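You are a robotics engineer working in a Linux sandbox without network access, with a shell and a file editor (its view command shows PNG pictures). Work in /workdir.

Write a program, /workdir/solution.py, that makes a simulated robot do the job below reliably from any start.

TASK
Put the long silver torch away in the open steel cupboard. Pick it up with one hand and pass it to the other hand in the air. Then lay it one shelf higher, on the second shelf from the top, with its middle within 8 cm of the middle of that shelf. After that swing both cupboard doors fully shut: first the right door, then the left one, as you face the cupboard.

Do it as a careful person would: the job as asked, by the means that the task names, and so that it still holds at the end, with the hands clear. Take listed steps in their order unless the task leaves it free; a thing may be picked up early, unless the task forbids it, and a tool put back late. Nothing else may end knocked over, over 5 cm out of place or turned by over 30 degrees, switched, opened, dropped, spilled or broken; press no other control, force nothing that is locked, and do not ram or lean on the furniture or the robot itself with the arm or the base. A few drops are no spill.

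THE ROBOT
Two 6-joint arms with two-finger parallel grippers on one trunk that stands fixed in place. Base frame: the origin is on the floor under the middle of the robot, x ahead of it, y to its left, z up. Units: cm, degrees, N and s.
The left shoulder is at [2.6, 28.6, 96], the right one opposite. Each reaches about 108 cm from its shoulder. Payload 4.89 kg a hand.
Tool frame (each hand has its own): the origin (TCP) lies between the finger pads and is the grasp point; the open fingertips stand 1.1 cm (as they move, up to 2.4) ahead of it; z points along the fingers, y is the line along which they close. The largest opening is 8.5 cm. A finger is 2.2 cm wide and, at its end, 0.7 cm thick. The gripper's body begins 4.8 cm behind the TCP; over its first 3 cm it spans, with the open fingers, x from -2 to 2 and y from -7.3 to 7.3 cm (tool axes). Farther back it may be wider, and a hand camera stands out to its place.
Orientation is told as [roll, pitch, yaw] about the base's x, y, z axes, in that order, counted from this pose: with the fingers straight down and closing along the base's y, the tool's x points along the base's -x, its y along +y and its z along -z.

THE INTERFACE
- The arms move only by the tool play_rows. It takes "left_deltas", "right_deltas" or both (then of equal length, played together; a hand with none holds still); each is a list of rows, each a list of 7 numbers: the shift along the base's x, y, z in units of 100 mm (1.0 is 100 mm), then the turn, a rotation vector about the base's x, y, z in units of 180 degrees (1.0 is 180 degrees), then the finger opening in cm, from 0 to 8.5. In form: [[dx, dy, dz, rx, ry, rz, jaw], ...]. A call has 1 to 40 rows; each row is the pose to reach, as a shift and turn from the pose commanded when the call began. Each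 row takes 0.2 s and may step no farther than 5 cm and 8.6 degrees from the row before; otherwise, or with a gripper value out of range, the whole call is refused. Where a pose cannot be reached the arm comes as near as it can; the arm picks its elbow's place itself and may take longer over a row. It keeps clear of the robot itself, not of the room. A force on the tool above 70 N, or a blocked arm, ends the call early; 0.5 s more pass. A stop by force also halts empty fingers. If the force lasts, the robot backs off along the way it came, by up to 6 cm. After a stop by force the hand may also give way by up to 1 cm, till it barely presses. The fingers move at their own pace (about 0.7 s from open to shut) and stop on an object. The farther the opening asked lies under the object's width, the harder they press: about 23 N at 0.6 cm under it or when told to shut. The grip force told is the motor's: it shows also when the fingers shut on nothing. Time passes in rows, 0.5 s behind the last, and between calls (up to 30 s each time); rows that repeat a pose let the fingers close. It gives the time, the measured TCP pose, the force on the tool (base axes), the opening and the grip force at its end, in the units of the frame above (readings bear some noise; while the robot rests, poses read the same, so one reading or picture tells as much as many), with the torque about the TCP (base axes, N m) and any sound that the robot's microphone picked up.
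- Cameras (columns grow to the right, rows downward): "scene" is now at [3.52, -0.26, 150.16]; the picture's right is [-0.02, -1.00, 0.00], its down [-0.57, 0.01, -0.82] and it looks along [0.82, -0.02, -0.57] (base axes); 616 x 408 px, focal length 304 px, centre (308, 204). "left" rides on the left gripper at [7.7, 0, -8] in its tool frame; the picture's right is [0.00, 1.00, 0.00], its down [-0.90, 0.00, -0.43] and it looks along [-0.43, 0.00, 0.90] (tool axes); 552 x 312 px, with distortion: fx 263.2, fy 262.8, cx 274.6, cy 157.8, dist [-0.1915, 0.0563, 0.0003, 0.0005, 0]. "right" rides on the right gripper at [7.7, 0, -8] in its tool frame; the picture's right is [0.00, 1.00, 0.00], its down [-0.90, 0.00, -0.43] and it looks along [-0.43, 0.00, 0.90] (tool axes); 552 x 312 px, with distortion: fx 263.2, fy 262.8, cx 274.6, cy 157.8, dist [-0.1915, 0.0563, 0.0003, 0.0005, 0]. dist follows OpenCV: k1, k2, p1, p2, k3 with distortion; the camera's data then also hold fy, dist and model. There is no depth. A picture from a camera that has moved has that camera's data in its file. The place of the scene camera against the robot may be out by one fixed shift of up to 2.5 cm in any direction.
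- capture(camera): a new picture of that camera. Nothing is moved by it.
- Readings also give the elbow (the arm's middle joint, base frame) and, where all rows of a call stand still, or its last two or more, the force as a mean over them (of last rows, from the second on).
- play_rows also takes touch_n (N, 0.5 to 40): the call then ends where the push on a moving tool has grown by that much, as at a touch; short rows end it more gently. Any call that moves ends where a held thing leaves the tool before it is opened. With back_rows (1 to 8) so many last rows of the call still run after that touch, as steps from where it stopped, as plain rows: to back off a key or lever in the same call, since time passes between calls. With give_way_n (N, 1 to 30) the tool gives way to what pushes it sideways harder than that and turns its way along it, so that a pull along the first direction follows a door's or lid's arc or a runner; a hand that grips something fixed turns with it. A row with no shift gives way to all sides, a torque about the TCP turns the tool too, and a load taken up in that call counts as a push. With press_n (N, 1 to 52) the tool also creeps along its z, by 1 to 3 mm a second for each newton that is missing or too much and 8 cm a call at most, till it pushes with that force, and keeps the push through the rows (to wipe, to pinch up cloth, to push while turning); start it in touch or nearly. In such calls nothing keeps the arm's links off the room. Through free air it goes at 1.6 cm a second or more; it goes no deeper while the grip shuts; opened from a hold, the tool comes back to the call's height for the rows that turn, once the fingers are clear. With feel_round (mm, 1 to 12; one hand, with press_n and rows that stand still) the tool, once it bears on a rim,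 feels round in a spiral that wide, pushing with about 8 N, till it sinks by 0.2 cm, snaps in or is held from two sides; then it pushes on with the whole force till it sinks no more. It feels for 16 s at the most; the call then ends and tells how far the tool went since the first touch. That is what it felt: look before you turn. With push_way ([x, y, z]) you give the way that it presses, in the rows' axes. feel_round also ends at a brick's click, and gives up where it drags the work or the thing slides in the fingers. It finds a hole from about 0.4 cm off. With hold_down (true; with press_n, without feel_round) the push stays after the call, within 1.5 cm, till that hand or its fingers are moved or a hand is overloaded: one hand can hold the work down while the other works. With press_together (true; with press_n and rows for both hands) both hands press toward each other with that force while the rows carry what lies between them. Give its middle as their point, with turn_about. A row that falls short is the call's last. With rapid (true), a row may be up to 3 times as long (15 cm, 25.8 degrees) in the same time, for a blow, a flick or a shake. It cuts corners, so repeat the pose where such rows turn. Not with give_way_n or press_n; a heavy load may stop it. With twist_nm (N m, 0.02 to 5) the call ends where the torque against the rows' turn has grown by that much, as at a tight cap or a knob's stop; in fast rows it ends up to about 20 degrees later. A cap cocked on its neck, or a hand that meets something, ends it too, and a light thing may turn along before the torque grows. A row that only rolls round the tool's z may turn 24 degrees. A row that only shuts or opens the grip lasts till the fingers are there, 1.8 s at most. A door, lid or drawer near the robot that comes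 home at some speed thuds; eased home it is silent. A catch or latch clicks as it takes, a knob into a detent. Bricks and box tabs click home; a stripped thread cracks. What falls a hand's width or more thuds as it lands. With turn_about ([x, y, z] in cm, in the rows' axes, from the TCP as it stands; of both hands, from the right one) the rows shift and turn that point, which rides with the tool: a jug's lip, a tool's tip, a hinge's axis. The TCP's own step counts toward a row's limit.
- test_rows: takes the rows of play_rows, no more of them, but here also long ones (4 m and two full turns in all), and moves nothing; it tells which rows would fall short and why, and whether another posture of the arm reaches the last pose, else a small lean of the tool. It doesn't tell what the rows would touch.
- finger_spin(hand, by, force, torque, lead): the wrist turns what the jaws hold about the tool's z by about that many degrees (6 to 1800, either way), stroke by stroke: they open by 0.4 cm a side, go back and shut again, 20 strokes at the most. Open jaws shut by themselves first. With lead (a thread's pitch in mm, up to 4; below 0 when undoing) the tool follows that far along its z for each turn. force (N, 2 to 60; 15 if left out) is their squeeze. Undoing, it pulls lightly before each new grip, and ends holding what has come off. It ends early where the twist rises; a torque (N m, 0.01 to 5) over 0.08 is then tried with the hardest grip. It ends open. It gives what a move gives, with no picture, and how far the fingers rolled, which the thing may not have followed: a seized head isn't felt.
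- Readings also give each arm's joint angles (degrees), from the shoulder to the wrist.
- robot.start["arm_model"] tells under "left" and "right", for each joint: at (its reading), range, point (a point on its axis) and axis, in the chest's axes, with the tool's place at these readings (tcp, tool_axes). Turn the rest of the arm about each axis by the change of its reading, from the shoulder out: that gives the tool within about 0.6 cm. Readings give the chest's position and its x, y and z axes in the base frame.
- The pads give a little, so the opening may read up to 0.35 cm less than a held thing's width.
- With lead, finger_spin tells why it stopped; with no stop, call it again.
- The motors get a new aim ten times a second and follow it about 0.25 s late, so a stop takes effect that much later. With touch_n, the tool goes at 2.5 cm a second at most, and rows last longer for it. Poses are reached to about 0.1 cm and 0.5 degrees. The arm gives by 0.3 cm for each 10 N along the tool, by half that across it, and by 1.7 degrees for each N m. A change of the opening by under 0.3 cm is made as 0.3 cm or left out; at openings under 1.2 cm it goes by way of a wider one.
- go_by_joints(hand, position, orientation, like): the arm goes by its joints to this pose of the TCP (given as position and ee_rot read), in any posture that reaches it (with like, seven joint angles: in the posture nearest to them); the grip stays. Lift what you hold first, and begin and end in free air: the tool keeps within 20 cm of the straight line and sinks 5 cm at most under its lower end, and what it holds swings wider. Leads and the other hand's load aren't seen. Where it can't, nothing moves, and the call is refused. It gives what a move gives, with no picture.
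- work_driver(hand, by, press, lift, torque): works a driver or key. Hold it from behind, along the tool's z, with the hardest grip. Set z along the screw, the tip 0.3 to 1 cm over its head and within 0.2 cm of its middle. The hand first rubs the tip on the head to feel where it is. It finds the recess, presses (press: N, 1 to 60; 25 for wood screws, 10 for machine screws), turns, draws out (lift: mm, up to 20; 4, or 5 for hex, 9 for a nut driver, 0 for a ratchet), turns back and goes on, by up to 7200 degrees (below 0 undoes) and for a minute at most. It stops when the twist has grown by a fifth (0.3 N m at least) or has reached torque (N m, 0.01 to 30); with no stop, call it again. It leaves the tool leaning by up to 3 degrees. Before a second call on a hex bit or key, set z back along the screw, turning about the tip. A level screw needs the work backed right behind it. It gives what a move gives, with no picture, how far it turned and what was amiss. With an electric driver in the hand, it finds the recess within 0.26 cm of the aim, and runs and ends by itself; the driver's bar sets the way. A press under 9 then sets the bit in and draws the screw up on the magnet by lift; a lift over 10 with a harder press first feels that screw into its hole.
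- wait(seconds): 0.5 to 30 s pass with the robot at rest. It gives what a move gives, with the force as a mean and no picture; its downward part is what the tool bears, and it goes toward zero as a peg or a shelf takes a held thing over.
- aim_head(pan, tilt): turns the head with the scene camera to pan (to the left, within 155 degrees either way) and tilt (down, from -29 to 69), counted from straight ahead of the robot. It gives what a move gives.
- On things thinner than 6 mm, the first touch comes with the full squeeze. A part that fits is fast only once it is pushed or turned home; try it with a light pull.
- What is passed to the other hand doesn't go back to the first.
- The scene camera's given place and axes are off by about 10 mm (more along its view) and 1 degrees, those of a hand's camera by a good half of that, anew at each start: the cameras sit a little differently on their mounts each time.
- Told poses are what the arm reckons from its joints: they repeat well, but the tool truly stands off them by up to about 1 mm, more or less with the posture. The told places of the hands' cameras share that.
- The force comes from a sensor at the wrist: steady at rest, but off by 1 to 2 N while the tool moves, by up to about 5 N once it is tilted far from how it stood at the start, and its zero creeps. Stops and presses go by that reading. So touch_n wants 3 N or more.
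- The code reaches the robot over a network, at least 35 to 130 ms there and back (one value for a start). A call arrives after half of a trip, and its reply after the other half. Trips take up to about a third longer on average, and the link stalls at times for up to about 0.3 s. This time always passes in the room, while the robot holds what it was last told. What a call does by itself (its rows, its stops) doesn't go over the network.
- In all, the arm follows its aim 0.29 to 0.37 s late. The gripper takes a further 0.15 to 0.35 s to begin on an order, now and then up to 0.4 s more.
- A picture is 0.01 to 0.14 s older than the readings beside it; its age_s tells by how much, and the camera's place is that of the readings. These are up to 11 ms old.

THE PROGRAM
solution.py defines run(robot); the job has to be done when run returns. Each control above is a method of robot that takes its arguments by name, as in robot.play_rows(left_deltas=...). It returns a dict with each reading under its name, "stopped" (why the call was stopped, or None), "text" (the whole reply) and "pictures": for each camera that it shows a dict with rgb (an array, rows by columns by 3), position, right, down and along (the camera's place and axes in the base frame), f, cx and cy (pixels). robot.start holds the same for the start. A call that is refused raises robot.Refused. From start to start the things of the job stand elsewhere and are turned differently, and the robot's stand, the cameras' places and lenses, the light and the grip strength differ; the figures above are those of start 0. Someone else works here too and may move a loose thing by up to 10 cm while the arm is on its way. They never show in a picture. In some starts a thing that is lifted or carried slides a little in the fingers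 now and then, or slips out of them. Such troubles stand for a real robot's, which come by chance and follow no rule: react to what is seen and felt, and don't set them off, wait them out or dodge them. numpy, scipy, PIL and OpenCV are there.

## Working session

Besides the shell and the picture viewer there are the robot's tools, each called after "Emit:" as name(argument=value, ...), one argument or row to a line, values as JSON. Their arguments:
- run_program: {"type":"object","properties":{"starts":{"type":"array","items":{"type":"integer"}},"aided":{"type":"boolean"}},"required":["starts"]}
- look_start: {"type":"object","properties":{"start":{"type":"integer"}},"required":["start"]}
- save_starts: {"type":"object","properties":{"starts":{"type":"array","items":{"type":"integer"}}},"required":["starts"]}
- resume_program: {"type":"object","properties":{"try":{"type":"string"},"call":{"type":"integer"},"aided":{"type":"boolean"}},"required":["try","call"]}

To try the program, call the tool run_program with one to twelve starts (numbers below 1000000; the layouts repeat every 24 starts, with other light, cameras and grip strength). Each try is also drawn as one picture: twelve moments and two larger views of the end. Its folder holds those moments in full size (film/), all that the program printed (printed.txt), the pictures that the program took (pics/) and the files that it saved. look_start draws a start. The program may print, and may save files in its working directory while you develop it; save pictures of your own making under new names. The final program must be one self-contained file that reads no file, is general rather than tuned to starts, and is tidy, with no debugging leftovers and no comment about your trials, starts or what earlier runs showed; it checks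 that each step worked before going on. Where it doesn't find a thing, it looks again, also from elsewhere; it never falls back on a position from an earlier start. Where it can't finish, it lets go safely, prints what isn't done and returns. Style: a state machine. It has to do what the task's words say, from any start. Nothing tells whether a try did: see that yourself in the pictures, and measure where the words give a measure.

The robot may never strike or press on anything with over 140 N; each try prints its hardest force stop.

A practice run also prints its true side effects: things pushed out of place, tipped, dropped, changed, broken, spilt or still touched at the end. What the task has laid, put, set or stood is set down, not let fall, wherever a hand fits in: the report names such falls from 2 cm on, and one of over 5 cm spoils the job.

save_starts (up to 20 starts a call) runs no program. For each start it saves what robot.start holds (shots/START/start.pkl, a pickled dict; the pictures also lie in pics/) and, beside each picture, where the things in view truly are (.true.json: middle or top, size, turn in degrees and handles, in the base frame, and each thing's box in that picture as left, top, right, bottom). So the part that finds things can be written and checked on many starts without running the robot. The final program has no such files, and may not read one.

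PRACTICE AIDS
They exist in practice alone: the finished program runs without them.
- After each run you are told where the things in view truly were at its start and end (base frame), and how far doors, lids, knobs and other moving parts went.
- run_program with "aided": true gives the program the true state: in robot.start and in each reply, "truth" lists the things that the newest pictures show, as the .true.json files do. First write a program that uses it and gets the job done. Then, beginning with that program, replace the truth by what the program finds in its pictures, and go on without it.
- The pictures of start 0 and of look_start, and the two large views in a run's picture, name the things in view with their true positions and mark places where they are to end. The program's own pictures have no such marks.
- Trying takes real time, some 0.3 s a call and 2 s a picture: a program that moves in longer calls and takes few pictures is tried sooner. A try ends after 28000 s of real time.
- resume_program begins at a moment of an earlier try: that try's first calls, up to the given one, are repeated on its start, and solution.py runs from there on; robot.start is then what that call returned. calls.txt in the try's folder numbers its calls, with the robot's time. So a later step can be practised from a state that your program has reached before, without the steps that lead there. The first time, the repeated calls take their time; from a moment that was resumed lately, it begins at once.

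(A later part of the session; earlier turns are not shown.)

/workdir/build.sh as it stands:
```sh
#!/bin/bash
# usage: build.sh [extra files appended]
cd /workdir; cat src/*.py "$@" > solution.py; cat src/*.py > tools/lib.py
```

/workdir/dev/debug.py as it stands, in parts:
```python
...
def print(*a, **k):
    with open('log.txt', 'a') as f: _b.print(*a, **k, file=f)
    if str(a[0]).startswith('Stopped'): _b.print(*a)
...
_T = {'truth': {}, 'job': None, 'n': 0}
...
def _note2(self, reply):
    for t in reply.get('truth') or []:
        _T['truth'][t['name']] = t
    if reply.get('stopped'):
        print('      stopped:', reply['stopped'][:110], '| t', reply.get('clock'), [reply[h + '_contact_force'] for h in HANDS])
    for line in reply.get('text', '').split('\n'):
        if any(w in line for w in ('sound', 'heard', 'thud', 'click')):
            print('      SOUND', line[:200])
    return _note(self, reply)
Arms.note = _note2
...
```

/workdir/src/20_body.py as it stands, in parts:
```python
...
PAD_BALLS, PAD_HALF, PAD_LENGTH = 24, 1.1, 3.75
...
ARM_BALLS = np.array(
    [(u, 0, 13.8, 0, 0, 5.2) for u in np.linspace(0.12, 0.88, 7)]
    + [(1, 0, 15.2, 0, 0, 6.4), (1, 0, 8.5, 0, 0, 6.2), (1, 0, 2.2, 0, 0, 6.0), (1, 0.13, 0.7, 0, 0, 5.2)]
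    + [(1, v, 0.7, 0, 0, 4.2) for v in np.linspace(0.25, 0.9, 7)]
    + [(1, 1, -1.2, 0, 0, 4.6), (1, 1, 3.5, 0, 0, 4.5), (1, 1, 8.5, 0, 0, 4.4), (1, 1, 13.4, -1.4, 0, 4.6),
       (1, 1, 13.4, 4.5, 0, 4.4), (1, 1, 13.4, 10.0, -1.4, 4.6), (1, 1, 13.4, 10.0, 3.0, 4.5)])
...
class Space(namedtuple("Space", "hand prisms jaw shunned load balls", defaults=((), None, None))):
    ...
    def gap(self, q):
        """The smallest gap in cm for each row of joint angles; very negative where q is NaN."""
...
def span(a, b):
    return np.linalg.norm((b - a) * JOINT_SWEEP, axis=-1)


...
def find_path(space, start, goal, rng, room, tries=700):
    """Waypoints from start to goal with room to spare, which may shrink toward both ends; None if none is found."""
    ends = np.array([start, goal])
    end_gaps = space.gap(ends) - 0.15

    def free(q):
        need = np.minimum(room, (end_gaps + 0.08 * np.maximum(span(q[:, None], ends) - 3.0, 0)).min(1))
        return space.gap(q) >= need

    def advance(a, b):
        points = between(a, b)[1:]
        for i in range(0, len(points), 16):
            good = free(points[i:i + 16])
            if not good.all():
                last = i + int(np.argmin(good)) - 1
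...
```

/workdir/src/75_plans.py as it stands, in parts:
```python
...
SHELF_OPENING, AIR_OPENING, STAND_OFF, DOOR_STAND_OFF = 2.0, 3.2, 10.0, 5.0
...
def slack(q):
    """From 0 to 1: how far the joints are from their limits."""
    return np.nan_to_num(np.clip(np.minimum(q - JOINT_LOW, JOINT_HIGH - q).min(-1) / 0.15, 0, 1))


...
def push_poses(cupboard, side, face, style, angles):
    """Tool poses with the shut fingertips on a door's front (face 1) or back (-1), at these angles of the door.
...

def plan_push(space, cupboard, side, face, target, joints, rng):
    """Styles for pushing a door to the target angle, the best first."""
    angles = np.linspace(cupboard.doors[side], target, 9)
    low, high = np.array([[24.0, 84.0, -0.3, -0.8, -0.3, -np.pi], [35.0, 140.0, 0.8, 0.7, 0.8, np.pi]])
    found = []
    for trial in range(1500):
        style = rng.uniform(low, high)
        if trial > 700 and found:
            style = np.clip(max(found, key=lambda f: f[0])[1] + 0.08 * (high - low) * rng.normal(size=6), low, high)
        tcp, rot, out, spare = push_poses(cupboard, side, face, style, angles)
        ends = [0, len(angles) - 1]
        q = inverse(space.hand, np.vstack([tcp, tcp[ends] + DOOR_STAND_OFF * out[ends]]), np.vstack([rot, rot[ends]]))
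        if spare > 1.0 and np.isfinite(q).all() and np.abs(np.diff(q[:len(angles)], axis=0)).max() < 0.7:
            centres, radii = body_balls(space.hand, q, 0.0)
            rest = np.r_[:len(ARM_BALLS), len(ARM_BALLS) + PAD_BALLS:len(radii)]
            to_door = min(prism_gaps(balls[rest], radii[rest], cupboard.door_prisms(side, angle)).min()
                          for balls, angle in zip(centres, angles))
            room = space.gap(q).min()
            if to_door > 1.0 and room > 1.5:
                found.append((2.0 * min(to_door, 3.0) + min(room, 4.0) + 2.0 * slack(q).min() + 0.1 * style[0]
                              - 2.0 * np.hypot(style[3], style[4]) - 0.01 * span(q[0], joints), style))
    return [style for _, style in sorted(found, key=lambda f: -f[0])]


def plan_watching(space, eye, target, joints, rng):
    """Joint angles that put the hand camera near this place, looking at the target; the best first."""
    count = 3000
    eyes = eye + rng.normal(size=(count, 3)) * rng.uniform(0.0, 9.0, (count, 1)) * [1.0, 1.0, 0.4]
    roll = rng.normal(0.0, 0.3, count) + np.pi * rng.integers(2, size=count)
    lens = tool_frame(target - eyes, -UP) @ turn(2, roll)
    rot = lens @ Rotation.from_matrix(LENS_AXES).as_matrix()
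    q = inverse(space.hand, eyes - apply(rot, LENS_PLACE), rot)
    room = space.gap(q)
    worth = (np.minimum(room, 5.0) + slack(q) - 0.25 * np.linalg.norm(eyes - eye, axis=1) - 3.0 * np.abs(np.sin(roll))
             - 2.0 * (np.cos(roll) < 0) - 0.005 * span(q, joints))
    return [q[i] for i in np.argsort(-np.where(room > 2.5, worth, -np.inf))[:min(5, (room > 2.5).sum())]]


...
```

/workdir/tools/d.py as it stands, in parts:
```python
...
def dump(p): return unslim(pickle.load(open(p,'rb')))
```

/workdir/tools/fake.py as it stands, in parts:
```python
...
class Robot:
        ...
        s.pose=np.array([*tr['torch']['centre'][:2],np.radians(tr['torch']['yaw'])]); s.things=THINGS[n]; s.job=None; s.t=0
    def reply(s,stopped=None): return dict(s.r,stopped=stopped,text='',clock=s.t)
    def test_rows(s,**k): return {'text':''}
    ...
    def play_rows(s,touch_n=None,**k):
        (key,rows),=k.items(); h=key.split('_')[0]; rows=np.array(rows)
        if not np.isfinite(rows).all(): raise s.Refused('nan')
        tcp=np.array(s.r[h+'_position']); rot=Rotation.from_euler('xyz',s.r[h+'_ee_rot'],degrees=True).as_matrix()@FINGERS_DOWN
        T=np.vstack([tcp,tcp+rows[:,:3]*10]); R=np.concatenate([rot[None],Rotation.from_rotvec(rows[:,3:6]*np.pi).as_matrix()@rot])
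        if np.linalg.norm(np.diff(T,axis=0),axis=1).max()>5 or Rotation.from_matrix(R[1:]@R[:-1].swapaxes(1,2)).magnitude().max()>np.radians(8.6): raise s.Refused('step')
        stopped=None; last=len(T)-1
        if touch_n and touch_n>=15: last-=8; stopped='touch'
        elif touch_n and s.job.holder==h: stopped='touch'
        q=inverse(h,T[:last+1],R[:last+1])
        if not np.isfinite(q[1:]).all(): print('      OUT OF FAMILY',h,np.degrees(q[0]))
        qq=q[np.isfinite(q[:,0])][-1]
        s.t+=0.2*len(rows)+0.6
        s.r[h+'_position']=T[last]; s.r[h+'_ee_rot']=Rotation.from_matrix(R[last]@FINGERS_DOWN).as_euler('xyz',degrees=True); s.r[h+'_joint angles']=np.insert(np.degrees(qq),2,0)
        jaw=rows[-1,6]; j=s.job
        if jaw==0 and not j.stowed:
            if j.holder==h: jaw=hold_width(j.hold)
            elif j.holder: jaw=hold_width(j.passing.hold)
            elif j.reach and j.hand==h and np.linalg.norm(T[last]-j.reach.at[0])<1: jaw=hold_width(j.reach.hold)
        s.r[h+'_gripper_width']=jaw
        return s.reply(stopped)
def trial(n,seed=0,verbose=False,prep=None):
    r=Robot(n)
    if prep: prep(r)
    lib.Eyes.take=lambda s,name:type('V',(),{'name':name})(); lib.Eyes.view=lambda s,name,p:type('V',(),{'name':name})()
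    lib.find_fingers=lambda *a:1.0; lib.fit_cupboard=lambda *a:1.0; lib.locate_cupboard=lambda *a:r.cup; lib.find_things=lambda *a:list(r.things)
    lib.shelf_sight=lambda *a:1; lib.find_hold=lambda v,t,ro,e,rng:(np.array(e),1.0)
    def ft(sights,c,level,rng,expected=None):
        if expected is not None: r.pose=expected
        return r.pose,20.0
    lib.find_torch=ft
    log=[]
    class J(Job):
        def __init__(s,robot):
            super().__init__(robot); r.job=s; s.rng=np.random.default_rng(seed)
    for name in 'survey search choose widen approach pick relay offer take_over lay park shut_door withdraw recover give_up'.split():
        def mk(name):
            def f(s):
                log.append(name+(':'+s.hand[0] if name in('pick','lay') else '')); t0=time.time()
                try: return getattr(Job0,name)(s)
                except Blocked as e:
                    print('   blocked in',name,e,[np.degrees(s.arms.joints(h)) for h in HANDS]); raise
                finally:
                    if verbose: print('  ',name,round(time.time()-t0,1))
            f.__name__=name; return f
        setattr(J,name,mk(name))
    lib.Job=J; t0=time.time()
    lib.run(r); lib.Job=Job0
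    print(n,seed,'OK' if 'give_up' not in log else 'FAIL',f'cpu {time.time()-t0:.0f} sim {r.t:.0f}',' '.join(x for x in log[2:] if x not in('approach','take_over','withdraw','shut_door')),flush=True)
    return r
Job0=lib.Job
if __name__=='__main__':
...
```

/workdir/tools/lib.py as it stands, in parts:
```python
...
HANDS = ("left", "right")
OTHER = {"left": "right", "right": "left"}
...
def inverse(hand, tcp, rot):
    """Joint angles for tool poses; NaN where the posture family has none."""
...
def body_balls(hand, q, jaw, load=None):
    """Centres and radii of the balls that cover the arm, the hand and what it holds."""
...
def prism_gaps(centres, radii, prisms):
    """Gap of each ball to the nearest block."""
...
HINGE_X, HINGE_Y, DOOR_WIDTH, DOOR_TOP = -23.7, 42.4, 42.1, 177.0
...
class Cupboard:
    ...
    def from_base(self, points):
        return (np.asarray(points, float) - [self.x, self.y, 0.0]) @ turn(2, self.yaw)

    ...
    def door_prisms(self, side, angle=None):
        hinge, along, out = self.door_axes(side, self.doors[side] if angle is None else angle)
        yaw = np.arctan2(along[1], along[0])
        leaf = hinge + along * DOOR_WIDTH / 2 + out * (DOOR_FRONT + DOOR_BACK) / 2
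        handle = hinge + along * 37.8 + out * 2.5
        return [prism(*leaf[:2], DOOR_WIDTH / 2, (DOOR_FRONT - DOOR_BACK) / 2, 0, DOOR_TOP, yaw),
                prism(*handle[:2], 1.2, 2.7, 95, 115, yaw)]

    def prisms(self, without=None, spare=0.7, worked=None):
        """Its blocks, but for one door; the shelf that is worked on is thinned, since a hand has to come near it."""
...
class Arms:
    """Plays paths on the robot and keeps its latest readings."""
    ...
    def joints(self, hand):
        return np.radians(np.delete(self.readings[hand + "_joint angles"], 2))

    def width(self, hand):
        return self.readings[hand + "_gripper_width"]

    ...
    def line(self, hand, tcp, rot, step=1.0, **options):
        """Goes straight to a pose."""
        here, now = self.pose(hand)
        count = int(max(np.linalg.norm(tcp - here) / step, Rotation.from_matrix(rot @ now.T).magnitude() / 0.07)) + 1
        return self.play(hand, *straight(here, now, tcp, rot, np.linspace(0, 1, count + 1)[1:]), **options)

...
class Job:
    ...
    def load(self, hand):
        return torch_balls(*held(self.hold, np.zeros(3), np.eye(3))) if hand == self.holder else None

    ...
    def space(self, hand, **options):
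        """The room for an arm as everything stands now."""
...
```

Emit:
run_program(
  starts=[43,44,45,46,47,48,49,50],
  aided=true,
)

```text
start 43: the program ran to its end; ended at 238 s after 102 calls; force stops 0; side effects: none; picture: runs/014_start43/film.png
truly, at the start (base frame, cm): torch middle [99.6, 9.2, 78.1], turned -78.0 degrees; second supply cupboard shelf top [103.5, 5.0, 110.6], turned -90.0 degrees; right supply cupboard door middle [58.8, -40.2, 92.0], turned to 100.0 degrees (shut 0.0, open 105.0); left supply cupboard door middle [58.8, 50.2, 92.0], turned to 100.0 degrees (shut 0.0, open 105.0)
truly, at the end (base frame, cm): torch middle [102.2, 3.9, 112.7], turned -145.0 degrees; right supply cupboard door middle [80.7, -16.2, 92.0], turned to -0.0 degrees (shut 0.0, open 105.0); left supply cupboard door middle [80.7, 26.2, 92.0], turned to -0.0 degrees (shut 0.0, open 105.0)
truly, parts that move: right supply cupboard door turns from 0 (shut) to 105 (open) degrees: 100 at the start, 0 to 100 on the way, -0 at the end; left supply cupboard door turns from 0 (shut) to 105 (open) degrees: 100 at the start, -0 to 100 on the way, -0 at the end

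start 44: the program ran to its end; ended at 347 s after 151 calls; force stops 0; side effects: none; picture: runs/014_start44/film.png
truly, at the start (base frame, cm): torch middle [112.2, 34.6, 78.1], turned 139.0 degrees; second supply cupboard shelf top [108.5, 30.0, 110.6], turned -90.0 degrees; right supply cupboard door middle [63.8, -15.2, 92.0], turned to 100.0 degrees (shut 0.0, open 105.0); left supply cupboard door middle [63.8, 75.2, 92.0], turned to 100.0 degrees (shut 0.0, open 105.0)
truly, at the end (base frame, cm): torch middle [106.7, 27.3, 112.7], turned -19.0 degrees; second supply cupboard shelf top [108.5, 30.0, 110.6], turned -90.0 degrees; right supply cupboard door middle [85.7, 8.8, 92.0], turned to -0.0 degrees (shut 0.0, open 105.0); left supply cupboard door middle [85.7, 51.2, 92.0], turned to -0.0 degrees (shut 0.0, open 105.0)
truly, parts that move: right supply cupboard door turns from 0 (shut) to 105 (open) degrees: 100 at the start, 0 to 105 on the way, -0 at the end; left supply cupboard door turns from 0 (shut) to 105 (open) degrees: 100 at the start, -0 to 100 on the way, -0 at the end

start 45: the program ran to its end; ended at 290 s after 127 calls; force stops 0; side effects: none; picture: runs/014_start45/film.png
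truly, at the start (base frame, cm): torch middle [82.1, -2.1, 78.0], turned 51.0 degrees; second supply cupboard shelf top [98.5, 0.0, 110.6], turned -90.0 degrees; right supply cupboard door middle [53.8, -45.2, 92.0], turned to 100.0 degrees (shut 0.0, open 105.0); left supply cupboard door middle [53.8, 45.2, 92.0], turned to 100.0 degrees (shut 0.0, open 105.0)
truly, at the end (base frame, cm): torch middle [97.6, -1.2, 112.5], turned -169.0 degrees; second supply cupboard shelf top [98.5, 0.0, 110.6], turned -90.0 degrees; right supply cupboard door middle [75.7, -21.2, 92.0], turned to -0.0 degrees (shut 0.0, open 105.0); left supply cupboard door middle [75.7, 21.2, 92.0], turned to -0.0 degrees (shut 0.0, open 105.0)
truly, parts that move: right supply cupboard door turns from 0 (shut) to 105 (open) degrees: 100 at the start, 0 to 100 on the way, -0 at the end; left supply cupboard door turns from 0 (shut) to 105 (open) degrees: 100 at the start, -0 to 100 on the way, -0 at the end

start 46: the program ran to its end; ended at 374 s after 174 calls; force stops 0; side effects: none; picture: runs/014_start46/film.png
truly, at the start (base frame, cm): torch middle [112.5, 35.0, 78.1], turned -169.0 degrees; second supply cupboard shelf top [108.5, 30.0, 110.6], turned -90.0 degrees; right supply cupboard door middle [63.8, -15.2, 92.0], turned to 100.0 degrees (shut 0.0, open 105.0); left supply cupboard door middle [63.8, 75.2, 92.0], turned to 100.0 degrees (shut 0.0, open 105.0)
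truly, at the end (base frame, cm): torch middle [108.0, 30.4, 112.7], turned -20.0 degrees; second supply cupboard shelf top [108.5, 30.0, 110.6], turned -90.0 degrees; right supply cupboard door middle [85.7, 8.8, 92.0], turned to -0.0 degrees (shut 0.0, open 105.0); left supply cupboard door middle [85.7, 51.2, 92.0], turned to -0.0 degrees (shut 0.0, open 105.0)
truly, parts that move: right supply cupboard door turns from 0 (shut) to 105 (open) degrees: 100 at the start, 0 to 105 on the way, -0 at the end; left supply cupboard door turns from 0 (shut) to 105 (open) degrees: 100 at the start, -0 to 100 on the way, -0 at the end

start 47: the program ran to its end; ended at 261 s after 110 calls; force stops 0; side effects: none; picture: runs/014_start47/film.png
truly, at the start (base frame, cm): torch middle [83.2, 6.3, 78.0], turned -26.0 degrees; second supply cupboard shelf top [98.5, 0.0, 110.6], turned -90.0 degrees; right supply cupboard door middle [53.8, -45.2, 92.0], turned to 100.0 degrees (shut 0.0, open 105.0); left supply cupboard door middle [53.8, 45.2, 92.0], turned to 100.0 degrees (shut 0.0, open 105.0); masking tape middle [85.4, 22.1, 116.8], turned -78.0 degrees; masking tape middle [85.4, 22.1, 114.3], turned -78.0 degrees; masking tape middle [85.4, 22.1, 111.8], turned -78.0 degrees
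truly, at the end (base frame, cm): torch middle [97.0, -1.0, 112.7], turned -174.0 degrees; second supply cupboard shelf top [98.5, 0.0, 110.6], turned -90.0 degrees; right supply cupboard door middle [75.7, -21.2, 92.0], turned to -0.0 degrees (shut 0.0, open 105.0); left supply cupboard door middle [75.7, 21.2, 92.0], turned to -0.0 degrees (shut 0.0, open 105.0)
truly, parts that move: right supply cupboard door turns from 0 (shut) to 105 (open) degrees: 100 at the start, 0 to 104.5 on the way, -0 at the end; left supply cupboard door turns from 0 (shut) to 105 (open) degrees: 100 at the start, -0 to 105 on the way, -0 at the end

start 48: the program ran to its end; ended at 252 s after 108 calls; force stops 0; side effects: none; picture: runs/014_start48/film.png
truly, at the start (base frame, cm): torch middle [95.4, 2.5, 78.1], turned -75.0 degrees; second supply cupboard shelf top [98.5, 0.0, 110.6], turned -90.0 degrees; right supply cupboard door middle [53.8, -45.2, 92.0], turned to 100.0 degrees (shut 0.0, open 105.0); left supply cupboard door middle [53.8, 45.2, 92.0], turned to 100.0 degrees (shut 0.0, open 105.0)
truly, at the end (base frame, cm): torch middle [95.8, 1.1, 112.6], turned -176.0 degrees; second supply cupboard shelf top [98.5, 0.0, 110.6], turned -90.0 degrees; right supply cupboard door middle [75.7, -21.2, 92.0], turned to -0.0 degrees (shut 0.0, open 105.0); left supply cupboard door middle [75.7, 21.2, 92.0], turned to -0.0 degrees (shut 0.0, open 105.0)
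truly, parts that move: right supply cupboard door turns from 0 (shut) to 105 (open) degrees: 100 at the start, 0 to 100 on the way, -0 at the end; left supply cupboard door turns from 0 (shut) to 105 (open) degrees: 100 at the start, -0 to 100 on the way, -0 at the end

start 49: the program ran to its end; ended at 244 s after 102 calls; force stops 0; side effects: none; picture: runs/014_start49/film.png
truly, at the start (base frame, cm): torch middle [87.1, 3.5, 78.1], turned 91.0 degrees; second supply cupboard shelf top [98.5, 0.0, 110.6], turned -90.0 degrees; right supply cupboard door middle [53.8, -45.2, 92.0], turned to 100.0 degrees (shut 0.0, open 105.0); left supply cupboard door middle [53.8, 45.2, 92.0], turned to 100.0 degrees (shut 0.0, open 105.0)
truly, at the end (base frame, cm): torch middle [99.0, 0.9, 112.1], turned 175.0 degrees; right supply cupboard door middle [75.7, -21.2, 92.0], turned to -0.0 degrees (shut 0.0, open 105.0); left supply cupboard door middle [75.7, 21.2, 92.0], turned to -0.0 degrees (shut 0.0, open 105.0)
truly, parts that move: right supply cupboard door turns from 0 (shut) to 105 (open) degrees: 100 at the start, 0 to 104.3 on the way, -0 at the end; left supply cupboard door turns from 0 (shut) to 105 (open) degrees: 100 at the start, -0 to 100 on the way, -0 at the end

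start 50: the program ran to its end; ended at 231 s after 102 calls; force stops 0; side effects: none; picture: runs/014_start50/film.png
truly, at the start (base frame, cm): torch middle [83.0, -2.7, 78.0], turned -25.0 degrees; second supply cupboard shelf top [98.5, 0.0, 110.6], turned -90.0 degrees; right supply cupboard door middle [53.8, -45.2, 92.0], turned to 100.0 degrees (shut 0.0, open 105.0); left supply cupboard door middle [53.8, 45.2, 92.0], turned to 100.0 degrees (shut 0.0, open 105.0)
truly, at the end (base frame, cm): torch middle [98.2, 0.9, 112.7], turned -173.0 degrees; second supply cupboard shelf top [98.5, 0.0, 110.6], turned -90.0 degrees; right supply cupboard door middle [75.7, -21.2, 92.0], turned to -0.0 degrees (shut 0.0, open 105.0); left supply cupboard door middle [75.7, 21.2, 92.0], turned to -0.0 degrees (shut 0.0, open 105.0)
truly, parts that move: right supply cupboard door turns from 0 (shut) to 105 (open) degrees: 100 at the start, 0 to 104 on the way, -0 at the end; left supply cupboard door turns from 0 (shut) to 105 (open) degrees: 100 at the start, -0 to 100 on the way, -0 at the end
```

```bash
cd /workdir && for s in 47 49; do echo "== $s"; cut -c1-170 runs/014_start$s/log.txt | grep -v SOUND; done; grep -h "TROUBLE\|SHORT\|OFF" runs/014*/log.txt | cut -c1-200
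```

```text
== 47
[0] survey hand=None holder=None
   cupboard 98.57 0.1 [ -0.03 100.26  99.89] 5
[14] search hand=left holder=None
   find_torch#1 n1 [82.9   6.27] -24.7 score 18.6  | true ([83.2, 6.3, 78.0], -26.0, 1)
   cupboard 98.55 0.18 [ -0.03 100.4  100.1 ] [[-1, 26], [0, -19], [0, -32], [-14, 22], [-14, 35]]
[25] choose hand=left holder=None
   reach right 24.2 [-2.65 1.09 24|b1.5 -3.4..-1.0] offer
[25] approach hand=right holder=None
   find_torch#2 n1 [83.13  6.32] -24.9 score 12.6 alike 0.98 | true ([83.2, 6.3, 78.0], -26.0, 1)
   find_torch#2 n2 [83.06  6.17] -24.6 score 30.1 alike 0.99 | true ([83.2, 6.3, 78.0], -26.0, 1)
[56] pick hand=right holder=None
   find_torch#3 n1 [83.26  6.34] -25.3 score 12.1 alike 0.97 | true ([83.2, 6.3, 78.0], -26.0, 1)
   find_torch#4 n1 [83.13  6.4 ] -25.4 score 11.7 alike 0.97 | true ([83.2, 6.3, 78.0], -26.0, 1)
      grip right 2.95 [[1.7, 0.6, -2.6], [0.1, 0.2, 1.0]]
[76] offer hand=right holder=right
   find_hold#5 [-2.65 1.09 24|b1.5 -3.4..-1.0] -> [-2.59 1.12 24|b1.5 -3.3..-0.9] score 25.3 | true [-2.62 1.18 24|b1.4 -3.3..-0.9] 0.0
   passing [6.49 -0.24 222|b2.1 4.8..7.8] [ 66.9    2.29 110.48]
[104] take_over hand=right holder=right
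      grip left 4.36 [[-0.2, 0.4, -0.1], [0.0, -0.1, -2.4]]
   find_hold#6 [6.49 -0.24 222|b2.1 4.8..7.8] -> [6.56 -0.51 222|b1.9 4.6..7.6] score 27.9 | true [6.49 -0.23 222|b2.1 4.8..7.8] 0.2
[121] lay hand=left holder=left
   find_hold#7 [6.56 -0.51 222|b1.9 4.6..7.6] -> [6.51 -0.71 223|b1.6 4.3..7.4] score 11.5 | true [6.53 -0.18 224|b2.2 4.8..7.9] 0.7
      stopped: stopped in row 5 (left hand): the force on the tool changed by as much as was asked; the commanded pose now li | t 150.4 [[0.0, 1.2, 0.2], [-1.8, 1.6, 0.3]
[155] review hand=left holder=None
   find_torch#8 n1 [97.1  -0.85] -173.0 score 12.9 alike 0.86 | true ([97.0, -1.0, 112.7], -174.0, 36)
   find_torch#8 n1 [97.09 -0.86] -173.2 score 12.8 alike 0.86 | true ([97.0, -1.0, 112.7], -174.0, 36)
[155] shut_door hand=left holder=None
      stopped: stopped in row 16 (right hand): the force on the tool changed by as much as was asked; the commanded pose now  | t 210.2 [[-0.2, 0.4, -0.1], [-4.4, -0.6, 0
   swing ('right', 'right') True 0.1
[212] shut_door hand=left holder=None
      stopped: stopped in row 17 (left hand): the force on the tool changed by as much as was asked; the commanded pose now l | t 253.9 [[-5.5, 0.6, -3.2], [0.3, 0.1, -0.
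   swing ('left', 'left') True 0.11
[256] withdraw hand=left holder=None
== 49
[0] survey hand=None holder=None
   cupboard 98.47 0.41 [  0.11  99.6  100.34] 5
[14] search hand=left holder=None
   find_torch#1 n1 [86.77  3.14] 92.1 score 16.0  | true ([87.1, 3.5, 78.1], 91.0, 0)
   cupboard 98.44 0.06 [ -0.04  99.15 100.43] [[-1, 26], [-10, -12], [-10, -25], [-14, 36], [-14, 23]]
[25] choose hand=left holder=None
   reach left 20.1 [-1.13 -1.24 215|b1.3 -3.3..-0.7] offer
[25] approach hand=left holder=None
   find_torch#2 n1 [87.05  3.77] 91.3 score 11.2 alike 0.84 | true ([87.1, 3.5, 78.1], 91.0, 0)
   find_torch#2 n2 [86.98  3.64] 91.8 score 20.7 alike 0.90 | true ([87.1, 3.5, 78.1], 91.0, 0)
[52] pick hand=left holder=None
   find_torch#3 n1 [87.12  3.76] 91.6 score 18.9 alike 0.99 | true ([87.1, 3.5, 78.1], 91.0, 0)
   find_torch#4 n1 [87.16  3.73] 91.4 score 14.2 alike 0.98 | true ([87.1, 3.5, 78.1], 91.0, 0)
      grip left 2.96 [[1.2, -0.6, 1.1], [1.2, -0.3, -0.3]]
[72] offer hand=left holder=left
   find_hold#5 [-1.13 -1.24 215|b1.3 -3.3..-0.7] -> [-0.80 -1.53 217|b1.0 -2.7..-0.6] score 10.1 | true [-0.96 -1.25 213|b1.3 -3.1..-0.5] 0.8
   passing [6.49 0.01 224|b2.4 5.0..8.0] [58.37  1.34 95.56]
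[90] take_over hand=left holder=left
      grip right 4.2 [[2.3, 0.7, -2.4], [0.4, -2.7, 0.0]]
   find_hold#6 [6.49 0.01 224|b2.4 5.0..8.0] -> [6.31 0.01 226|b2.3 4.7..7.9] score 17.6 | true [6.41 0.06 227|b2.4 4.9..8.1] 0.1
[107] lay hand=right holder=right
   find_hold#7 [6.31 0.01 226|b2.3 4.7..7.9] -> [6.33 0.00 226|b2.3 4.7..7.9] score 10.1 | true [6.42 0.01 226|b2.3 4.8..8.0] 0.3
      stopped: stopped in row 5 (right hand): the force on the tool changed by as much as was asked; the commanded pose now l | t 133.5 [[1.8, -3.5, 4.5], [-1.5, 0.3, 2.3
[139] review hand=right holder=None
   find_torch#8 n1 [98.92  1.07] 176.5 score 22.3 alike 0.81 | true ([99.0, 0.9, 112.1], 175.0, 143)
   find_torch#8 n1 [98.93  1.08] 176.5 score 22.3 alike 0.80 | true ([99.0, 0.9, 112.1], 175.0, 143)
[139] shut_door hand=right holder=None
      stopped: stopped in row 17 (right hand): the force on the tool changed by as much as was asked; the commanded pose now  | t 181.9 [[1.5, -3.2, 5.3], [-7.4, -0.6, 1.
   swing ('right', 'right') True 0.06
[184] shut_door hand=right holder=None
      stopped: stopped in row 17 (left hand): the force on the tool changed by as much as was asked; the commanded pose now l | t 236.5 [[-3.0, -1.2, -1.2], [-2.7, -2.9, 
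   swing ('left', 'left') True 0.06
[239] withdraw hand=right holder=None
```

View /workdir/runs/014_start47/film.png

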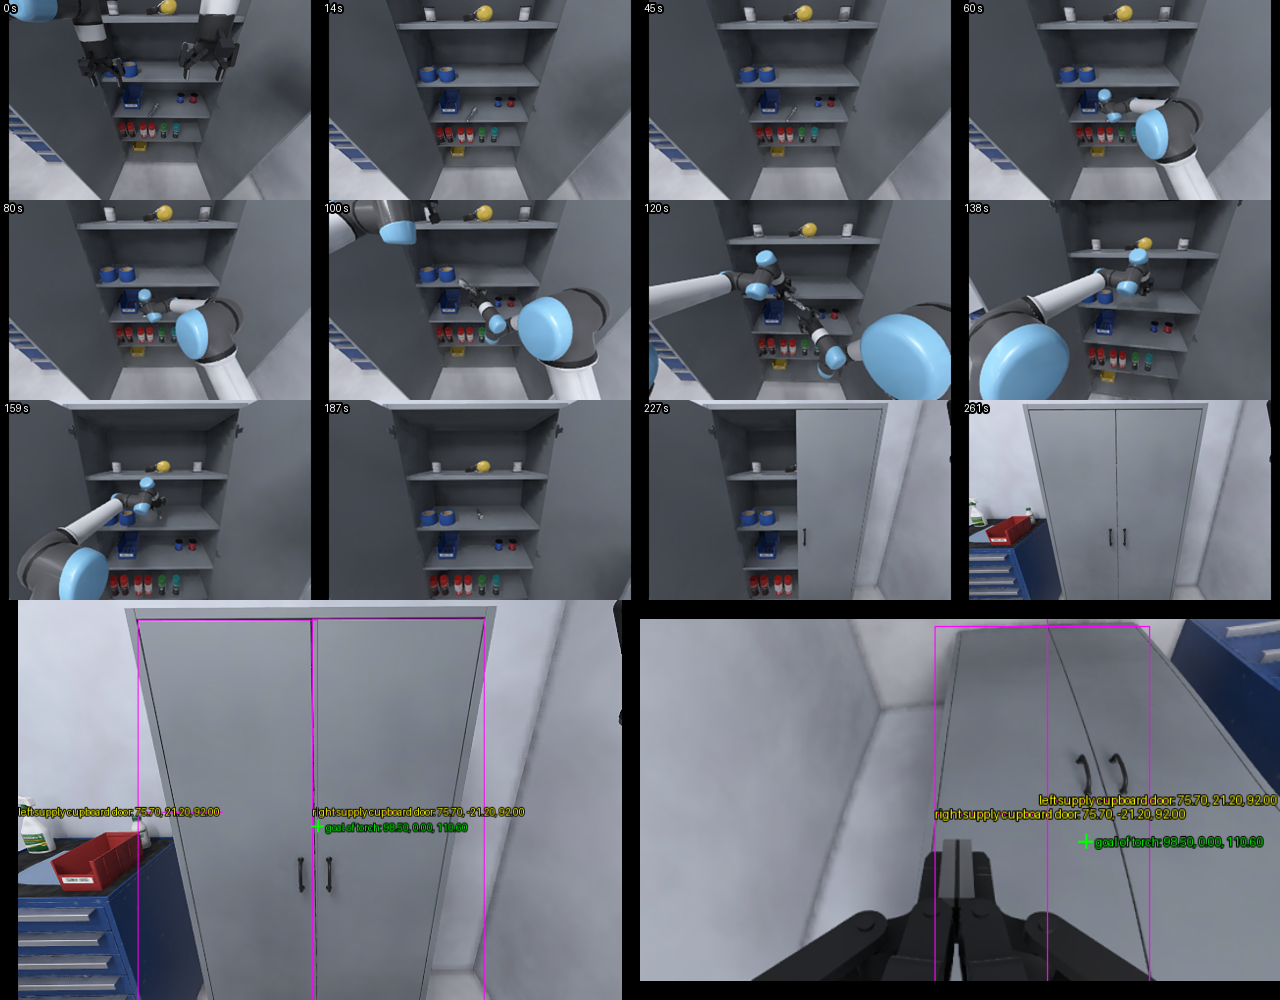

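```bash
cd /workdir && head -c 600 runs/014_start47/calls.txt; python - <<'EOF'
import json
print([t for t in json.load(open('/workdir/shots/0/pics/000_scene.true.json'))['things'] if 'door' in t['name']][0])
EOF
cat > dev/doors.py <<'EOF'

# ---- dev-only: which move touches a door
_play3 = Arms.play
_D = {}
def _play4(self, hand, tcps, rots, **o):
    q0 = self.joints(hand); out = _play3(self, hand, tcps, rots, **o); job = _T['job']
    r = self.robot.capture(camera='scene')
    for t in r.get('truth') or []:
        if 'door' in t['name']:
            side = t['name'].split()[0]; c = job.cupboard.from_base(t['centre'])
            a = np.degrees(np.arctan2(HINGE_X + 0.9 - c[0], HINGE_Y - abs(c[1])))
            if abs(a - _D.setdefault(side, a)) > 0.5 and a > 99:
                q = np.vstack([q0, inverse(hand, tcps, rots)]); C, R = body_balls(hand, q, self.width(hand), job.load(hand))
                g = prism_gaps(C, R, job.cupboard.door_prisms(side)); i, k = np.unravel_index(np.nanargmin(g), g.shape)
                print(f'      DOOR {side} {_D[side]:.1f}->{a:.1f} by {hand} t{self.readings["clock"]:.0f} gap {g[i, k]:.1f} row {i}/{len(q)} ball {k} at', C[i, k], 'q', np.degrees(q[i]))
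                _pickle.dump((hand, side, q, self.width(hand), job.cupboard.__dict__), open(f'door_{self.readings["clock"]:.0f}.pk', 'wb'))
            _D[side] = a
    return out
Arms.play = _play4
EOF
./build.sh dev/debug.py dev/doors.py
```

```text
1 7.2 s test_rows
2 10.2 s play_rows
3 10.4 s test_rows
4 13.1 s play_rows
5 14.2 s aim_head
6 14.2 s capture
7 15.9 s test_rows
8 23.2 s play_rows
9 23.2 s test_rows
10 24.9 s play_rows
11 25.0 s capture
12 37.2 s test_rows
13 45.5 s play_rows
14 47.6 s play_rows
15 48.0 s test_rows
16 55.5 s play_rows
17 55.5 s capture
18 60.5 s test_rows
19 61.4 s play_rows
20 61.4 s test_rows
21 64.0 s play_rows
22 64.0 s capture
23 65.9 s test_rows
24 68.9 s play_rows
25 68.9 s capture
26 73.5 s play_rows
27 73.5 s test_rows
28 76.2 s play_rows
29 80.4 s test_rows
30 86.3 s play_rows
31 86.4 s test_rows
3{'name': 'right supply cupboard door', 'centre': [53.8, -45.2, 92.0], 'handles': [[38.3, -52.9, 105.0]], 'moves': 'turns', 'axis': [0.0, 0.0, 1.0], 'pivot': [74.8, -42.4, 92.0], 'now': 100.0, 'shut_open': [0.0, 105.0], 'box': [393, 0, 616, 408]}
```

Emit:
run_program(
  starts=[47,49,50],
  aided=true,
)

```text
start 47: the program ran to its end; ended at 265 s after 153 calls; force stops 0; side effects: none; picture: runs/015_start47/film.png
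truly, at the start (base frame, cm): torch middle [83.2, 6.3, 78.0], turned -26.0 degrees; second supply cupboard shelf top [98.5, 0.0, 110.6], turned -90.0 degrees; right supply cupboard door middle [53.8, -45.2, 92.0], turned to 100.0 degrees (shut 0.0, open 105.0); left supply cupboard door middle [53.8, 45.2, 92.0], turned to 100.0 degrees (shut 0.0, open 105.0); masking tape middle [85.4, 22.1, 116.8], turned -78.0 degrees; masking tape middle [85.4, 22.1, 114.3], turned -78.0 degrees; masking tape middle [85.4, 22.1, 111.8], turned -78.0 degrees
truly, at the end (base frame, cm): torch middle [97.5, 1.6, 112.7], turned -168.0 degrees; second supply cupboard shelf top [98.5, 0.0, 110.6], turned -90.0 degrees; right supply cupboard door middle [75.7, -21.2, 92.0], turned to -0.0 degrees (shut 0.0, open 105.0); left supply cupboard door middle [75.7, 21.2, 92.0], turned to -0.0 degrees (shut 0.0, open 105.0)
truly, parts that move: right supply cupboard door turns from 0 (shut) to 105 (open) degrees: 100 at the start, 0 to 100 on the way, -0 at the end; left supply cupboard door turns from 0 (shut) to 105 (open) degrees: 100 at the start, -0 to 100 on the way, -0 at the end

start 49: the program ran to its end; ended at 282 s after 150 calls; force stops 0; side effects: none; picture: runs/015_start49/film.png
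truly, at the start (base frame, cm): torch middle [87.1, 3.5, 78.1], turned 91.0 degrees; second supply cupboard shelf top [98.5, 0.0, 110.6], turned -90.0 degrees; right supply cupboard door middle [53.8, -45.2, 92.0], turned to 100.0 degrees (shut 0.0, open 105.0); left supply cupboard door middle [53.8, 45.2, 92.0], turned to 100.0 degrees (shut 0.0, open 105.0)
truly, at the end (base frame, cm): torch middle [97.2, 0.2, 112.1], turned 7.0 degrees; second supply cupboard shelf top [98.5, 0.0, 110.6], turned -90.0 degrees; right supply cupboard door middle [75.7, -21.2, 92.0], turned to -0.0 degrees (shut 0.0, open 105.0); left supply cupboard door middle [75.7, 21.2, 92.0], turned to -0.0 degrees (shut 0.0, open 105.0)
truly, parts that move: right supply cupboard door turns from 0 (shut) to 105 (open) degrees: 100 at the start, 0 to 100 on the way, -0 at the end; left supply cupboard door turns from 0 (shut) to 105 (open) degrees: 100 at the start, -0 to 105 on the way, -0 at the end

start 50: the program ran to its end; ended at 270 s after 150 calls; force stops 0; side effects: none; picture: runs/015_start50/film.png
truly, at the start (base frame, cm): torch middle [83.0, -2.7, 78.0], turned -25.0 degrees; second supply cupboard shelf top [98.5, 0.0, 110.6], turned -90.0 degrees; right supply cupboard door middle [53.8, -45.2, 92.0], turned to 100.0 degrees (shut 0.0, open 105.0); left supply cupboard door middle [53.8, 45.2, 92.0], turned to 100.0 degrees (shut 0.0, open 105.0)
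truly, at the end (base frame, cm): torch middle [98.7, -1.3, 112.7], turned -173.0 degrees; second supply cupboard shelf top [98.5, 0.0, 110.6], turned -90.0 degrees; right supply cupboard door middle [75.7, -21.2, 92.0], turned to -0.0 degrees (shut 0.0, open 105.0); left supply cupboard door middle [75.7, 21.2, 92.0], turned to -0.0 degrees (shut 0.0, open 105.0)
truly, parts that move: right supply cupboard door turns from 0 (shut) to 105 (open) degrees: 100 at the start, 0 to 101.7 on the way, -0 at the end; left supply cupboard door turns from 0 (shut) to 105 (open) degrees: 100 at the start, -0 to 100 on the way, -0 at the end
```

```bash
cd /workdir && grep -h -B1 "DOOR" runs/015*/log.txt | cut -c1-200
```

```text
      OFF left 0.40 cm 0.4 deg dq 0.2 q [ -50.4   25.1   22.9   -3.6   58.1 -137.8] want [ -50.47   25.26   22.84   -3.52   58.17 -137.53] hardest press of base, trunk or arm so far: 40 N
      DOOR left 97.0->101.8 by left t253 gap -2.6 row 28/29 ball 7 at [ 29.27  46.32 134.44] q [ -50.47   25.26   22.84   -3.52   58.17 -137.53]
```

```bash
cd /workdir && python - <<'EOF'
def sub(p,*pairs):
    s=open(p).read()
    for a,b in pairs:
        assert a in s,(p,a); s=s.replace(a,b)
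    open(p,'w').write(s)
s=open('src/75_plans.py').read()
a=s.index('def plan_push('); b=s.index('def plan_watching(')
s=s[:a]+'''def plan_push(space, cupboard, side, face, target, joints, rng):
    """Styles for pushing a door to the target angle, the best first."""
    start = cupboard.doors[side]
    angles = np.r_[start, start + (target - start) * np.linspace(0.0, 1.0, 14) ** 1.4, target]
    stand_off = DOOR_STAND_OFF * np.r_[1.0, np.zeros(len(angles) - 2), 1.0][:, None]
    doors = [cupboard.door_prisms(side, angle) for angle in angles]
    low, high = np.array([[24.0, 84.0, -0.3, -0.8, -0.3, -np.pi], [35.0, 140.0, 0.8, 0.7, 0.8, np.pi]])
    found = []
    for trial in range(1600):
        style = rng.uniform(low, high)
        if trial > 900 and found:
            style = np.clip(max(found, key=lambda f: f[0])[1] + 0.08 * (high - low) * rng.normal(size=6), low, high)
        tcps, rots, outs, spare = push_poses(cupboard, side, face, style, angles)
        q = inverse(space.hand, tcps + stand_off * outs, rots)
        if spare > 1.0 and np.isfinite(q).all() and np.abs(np.diff(q, axis=0)).max() < 0.6:
            centres, radii = body_balls(space.hand, q, 0.0)
            to_door = np.min([prism_gaps(balls, radii, door) for balls, door in zip(centres, doors)], axis=0)
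            hand_room = to_door[len(ARM_BALLS) + PAD_BALLS:].min()
            room = min(space.gap(q).min(), to_door[:len(ARM_BALLS)].min())
            if hand_room > 1.0 and room > 1.5:
                found.append((2.0 * min(hand_room, 3.0) + 1.5 * min(room, 4.5) + 2.0 * slack(q).min() + 0.1 * style[0]
                              - 2.0 * np.hypot(style[3], style[4]) - 0.01 * span(q[0], joints), style))
    return [style for _, style in sorted(found, key=lambda f: -f[0])]


'''+s[b:]
open('src/75_plans.py','w').write(s)
sub('src/20_body.py',('''    end_gaps = space.gap(ends) - 0.15
''','''    end_gaps = space.gap(ends) - 0.15
    if end_gaps[1] < 0.0:
        return None
'''))
sub('dev/debug.py',("    for line in reply.get('text', '').split('\\n'):\n","    for line in reply.get('text', '').split('\\n'):\n        if 'hardest press' in line and line != _T.get('press'): _T['press'] = line; print('      PRESS', line, reply.get('clock'))\n"),
("        if any(w in line for w in ('sound', 'heard', 'thud', 'click')):","        if any(w in line for w in ('sound', 'heard', 'thud', 'click')) and not line.startswith('stopped'):"),
("reply['stopped'][:110], '| t', reply.get('clock'), [reply[h + '_contact_force'] for h in HANDS])","reply['stopped'][11:75], '| t', reply.get('clock'))"))
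sub('tools/fake.py',("    def reply(s","    worst=(9,)\n    def reply(s"),
("        qq=q[np.isfinite","""        if s.job.cupboard and log[-1:]!=['x']:
            C,Rr=body_balls(h,q[np.isfinite(q[:,0])],0.0); n=len(ARM_BALLS); pushing=jaw_shut(s,h) and log[-1] in('shut_door','widen') and h in s.job.arms.jaw and s.pushing
            g=prism_gaps(C[:,:n],Rr[:n],s.cup.prisms(without=s.pushing or None,spare=0.0)).min(); s.worst=min(s.worst,(round(float(g),1),log[-1]))
        qq=q[np.isfinite"""),
("THINGS=","log=[]\ndef jaw_shut(s,h): return s.r[h+'_gripper_width']<1\nTHINGS="),("    log=[]\n","    log.clear(); r.pushing=None\n"),
("    for name in 'survey","""    def line(s,*a,**k):
        if log[-1] in('shut_door','widen'): r.pushing=r.job.open_doors[0] if log[-1]=='shut_door' else OTHER[r.job.hand]
        return Line0(s,*a,**k)
    lib.Arms.line=line
    for name in 'survey"""),("t0=time.time()\n                try","t0=time.time(); r.pushing=None\n                try"),("Job0=lib.Job","Job0=lib.Job; Line0=lib.Arms.line"),("sim {r.t:.0f}'","sim {r.t:.0f} {r.worst}'"))
EOF
./build.sh dev/debug.py; cd tools; export OMP_NUM_THREADS=1 OPENBLAS_NUM_THREADS=1; (python fake.py 2 0 1 2 3 4 5 6 7 8 9 10 11 > /tmp/f1.txt 2>&1 &  python fake.py 2 12 13 14 15 16 17 18 19 20 21 22 23 > /tmp/f2.txt 2>&1; wait); cat /tmp/f1.txt /tmp/f2.txt | cut -c1-200
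```

```text
0 2 OK cpu 26 sim 185 (2.5, 'pick:l') choose pick:l offer lay:r
1 2 OK cpu 23 sim 171 (2.7, 'lay:l') choose pick:r offer lay:l
2 2 OK cpu 28 sim 169 (3.2, 'shut_door') choose pick:r offer lay:l
3 2 OK cpu 25 sim 165 (2.5, 'approach') choose pick:r offer lay:l
4 2 OK cpu 51 sim 222 (2.1, 'approach') choose widen choose pick:l relay choose pick:r offer lay:l
5 2 OK cpu 28 sim 166 (3.0, 'pick:l') choose pick:l offer lay:r
6 2 OK cpu 24 sim 205 (3.0, 'survey') choose pick:r offer lay:l
7 2 OK cpu 38 sim 161 (2.1, 'shut_door') choose pick:r offer lay:l
8 2 OK cpu 17 sim 185 (3.3, 'approach') choose pick:l offer lay:r
9 2 OK cpu 26 sim 171 (2.0, 'approach') choose pick:r offer lay:l
10 2 OK cpu 22 sim 193 (3.1, 'search') choose pick:r offer lay:l
11 2 OK cpu 21 sim 164 (3.1, 'shut_door') choose pick:r offer lay:l
12 2 OK cpu 30 sim 183 (3.0, 'lay:l') choose pick:r offer lay:l
13 2 OK cpu 24 sim 198 (2.0, 'approach') choose pick:l offer lay:r
14 2 OK cpu 20 sim 188 (3.4, 'pick:r') choose pick:r offer lay:l
15 2 OK cpu 24 sim 172 (2.5, 'lay:l') choose pick:r offer lay:l
16 2 OK cpu 26 sim 202 (2.5, 'pick:l') choose pick:l offer lay:r
17 2 OK cpu 26 sim 194 (2.9, 'lay:l') choose pick:r offer lay:l
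18 2 OK cpu 22 sim 187 (2.9, 'lay:r') choose pick:l offer lay:r
19 2 OK cpu 21 sim 172 (2.2, 'pick:l') choose pick:l offer lay:r
20 2 OK cpu 38 sim 250 (2.0, 'pick:r') choose widen choose pick:l relay choose pick:r offer lay:l
21 2 OK cpu 20 sim 181 (2.6, 'lay:r') choose pick:l offer lay:r
22 2 OK cpu 39 sim 230 (2.5, 'pick:r') choose widen choose pick:l relay choose pick:r offer lay:l
23 2 OK cpu 22 sim 166 (3.0, 'lay:l') choose pick:r offer lay:l
```

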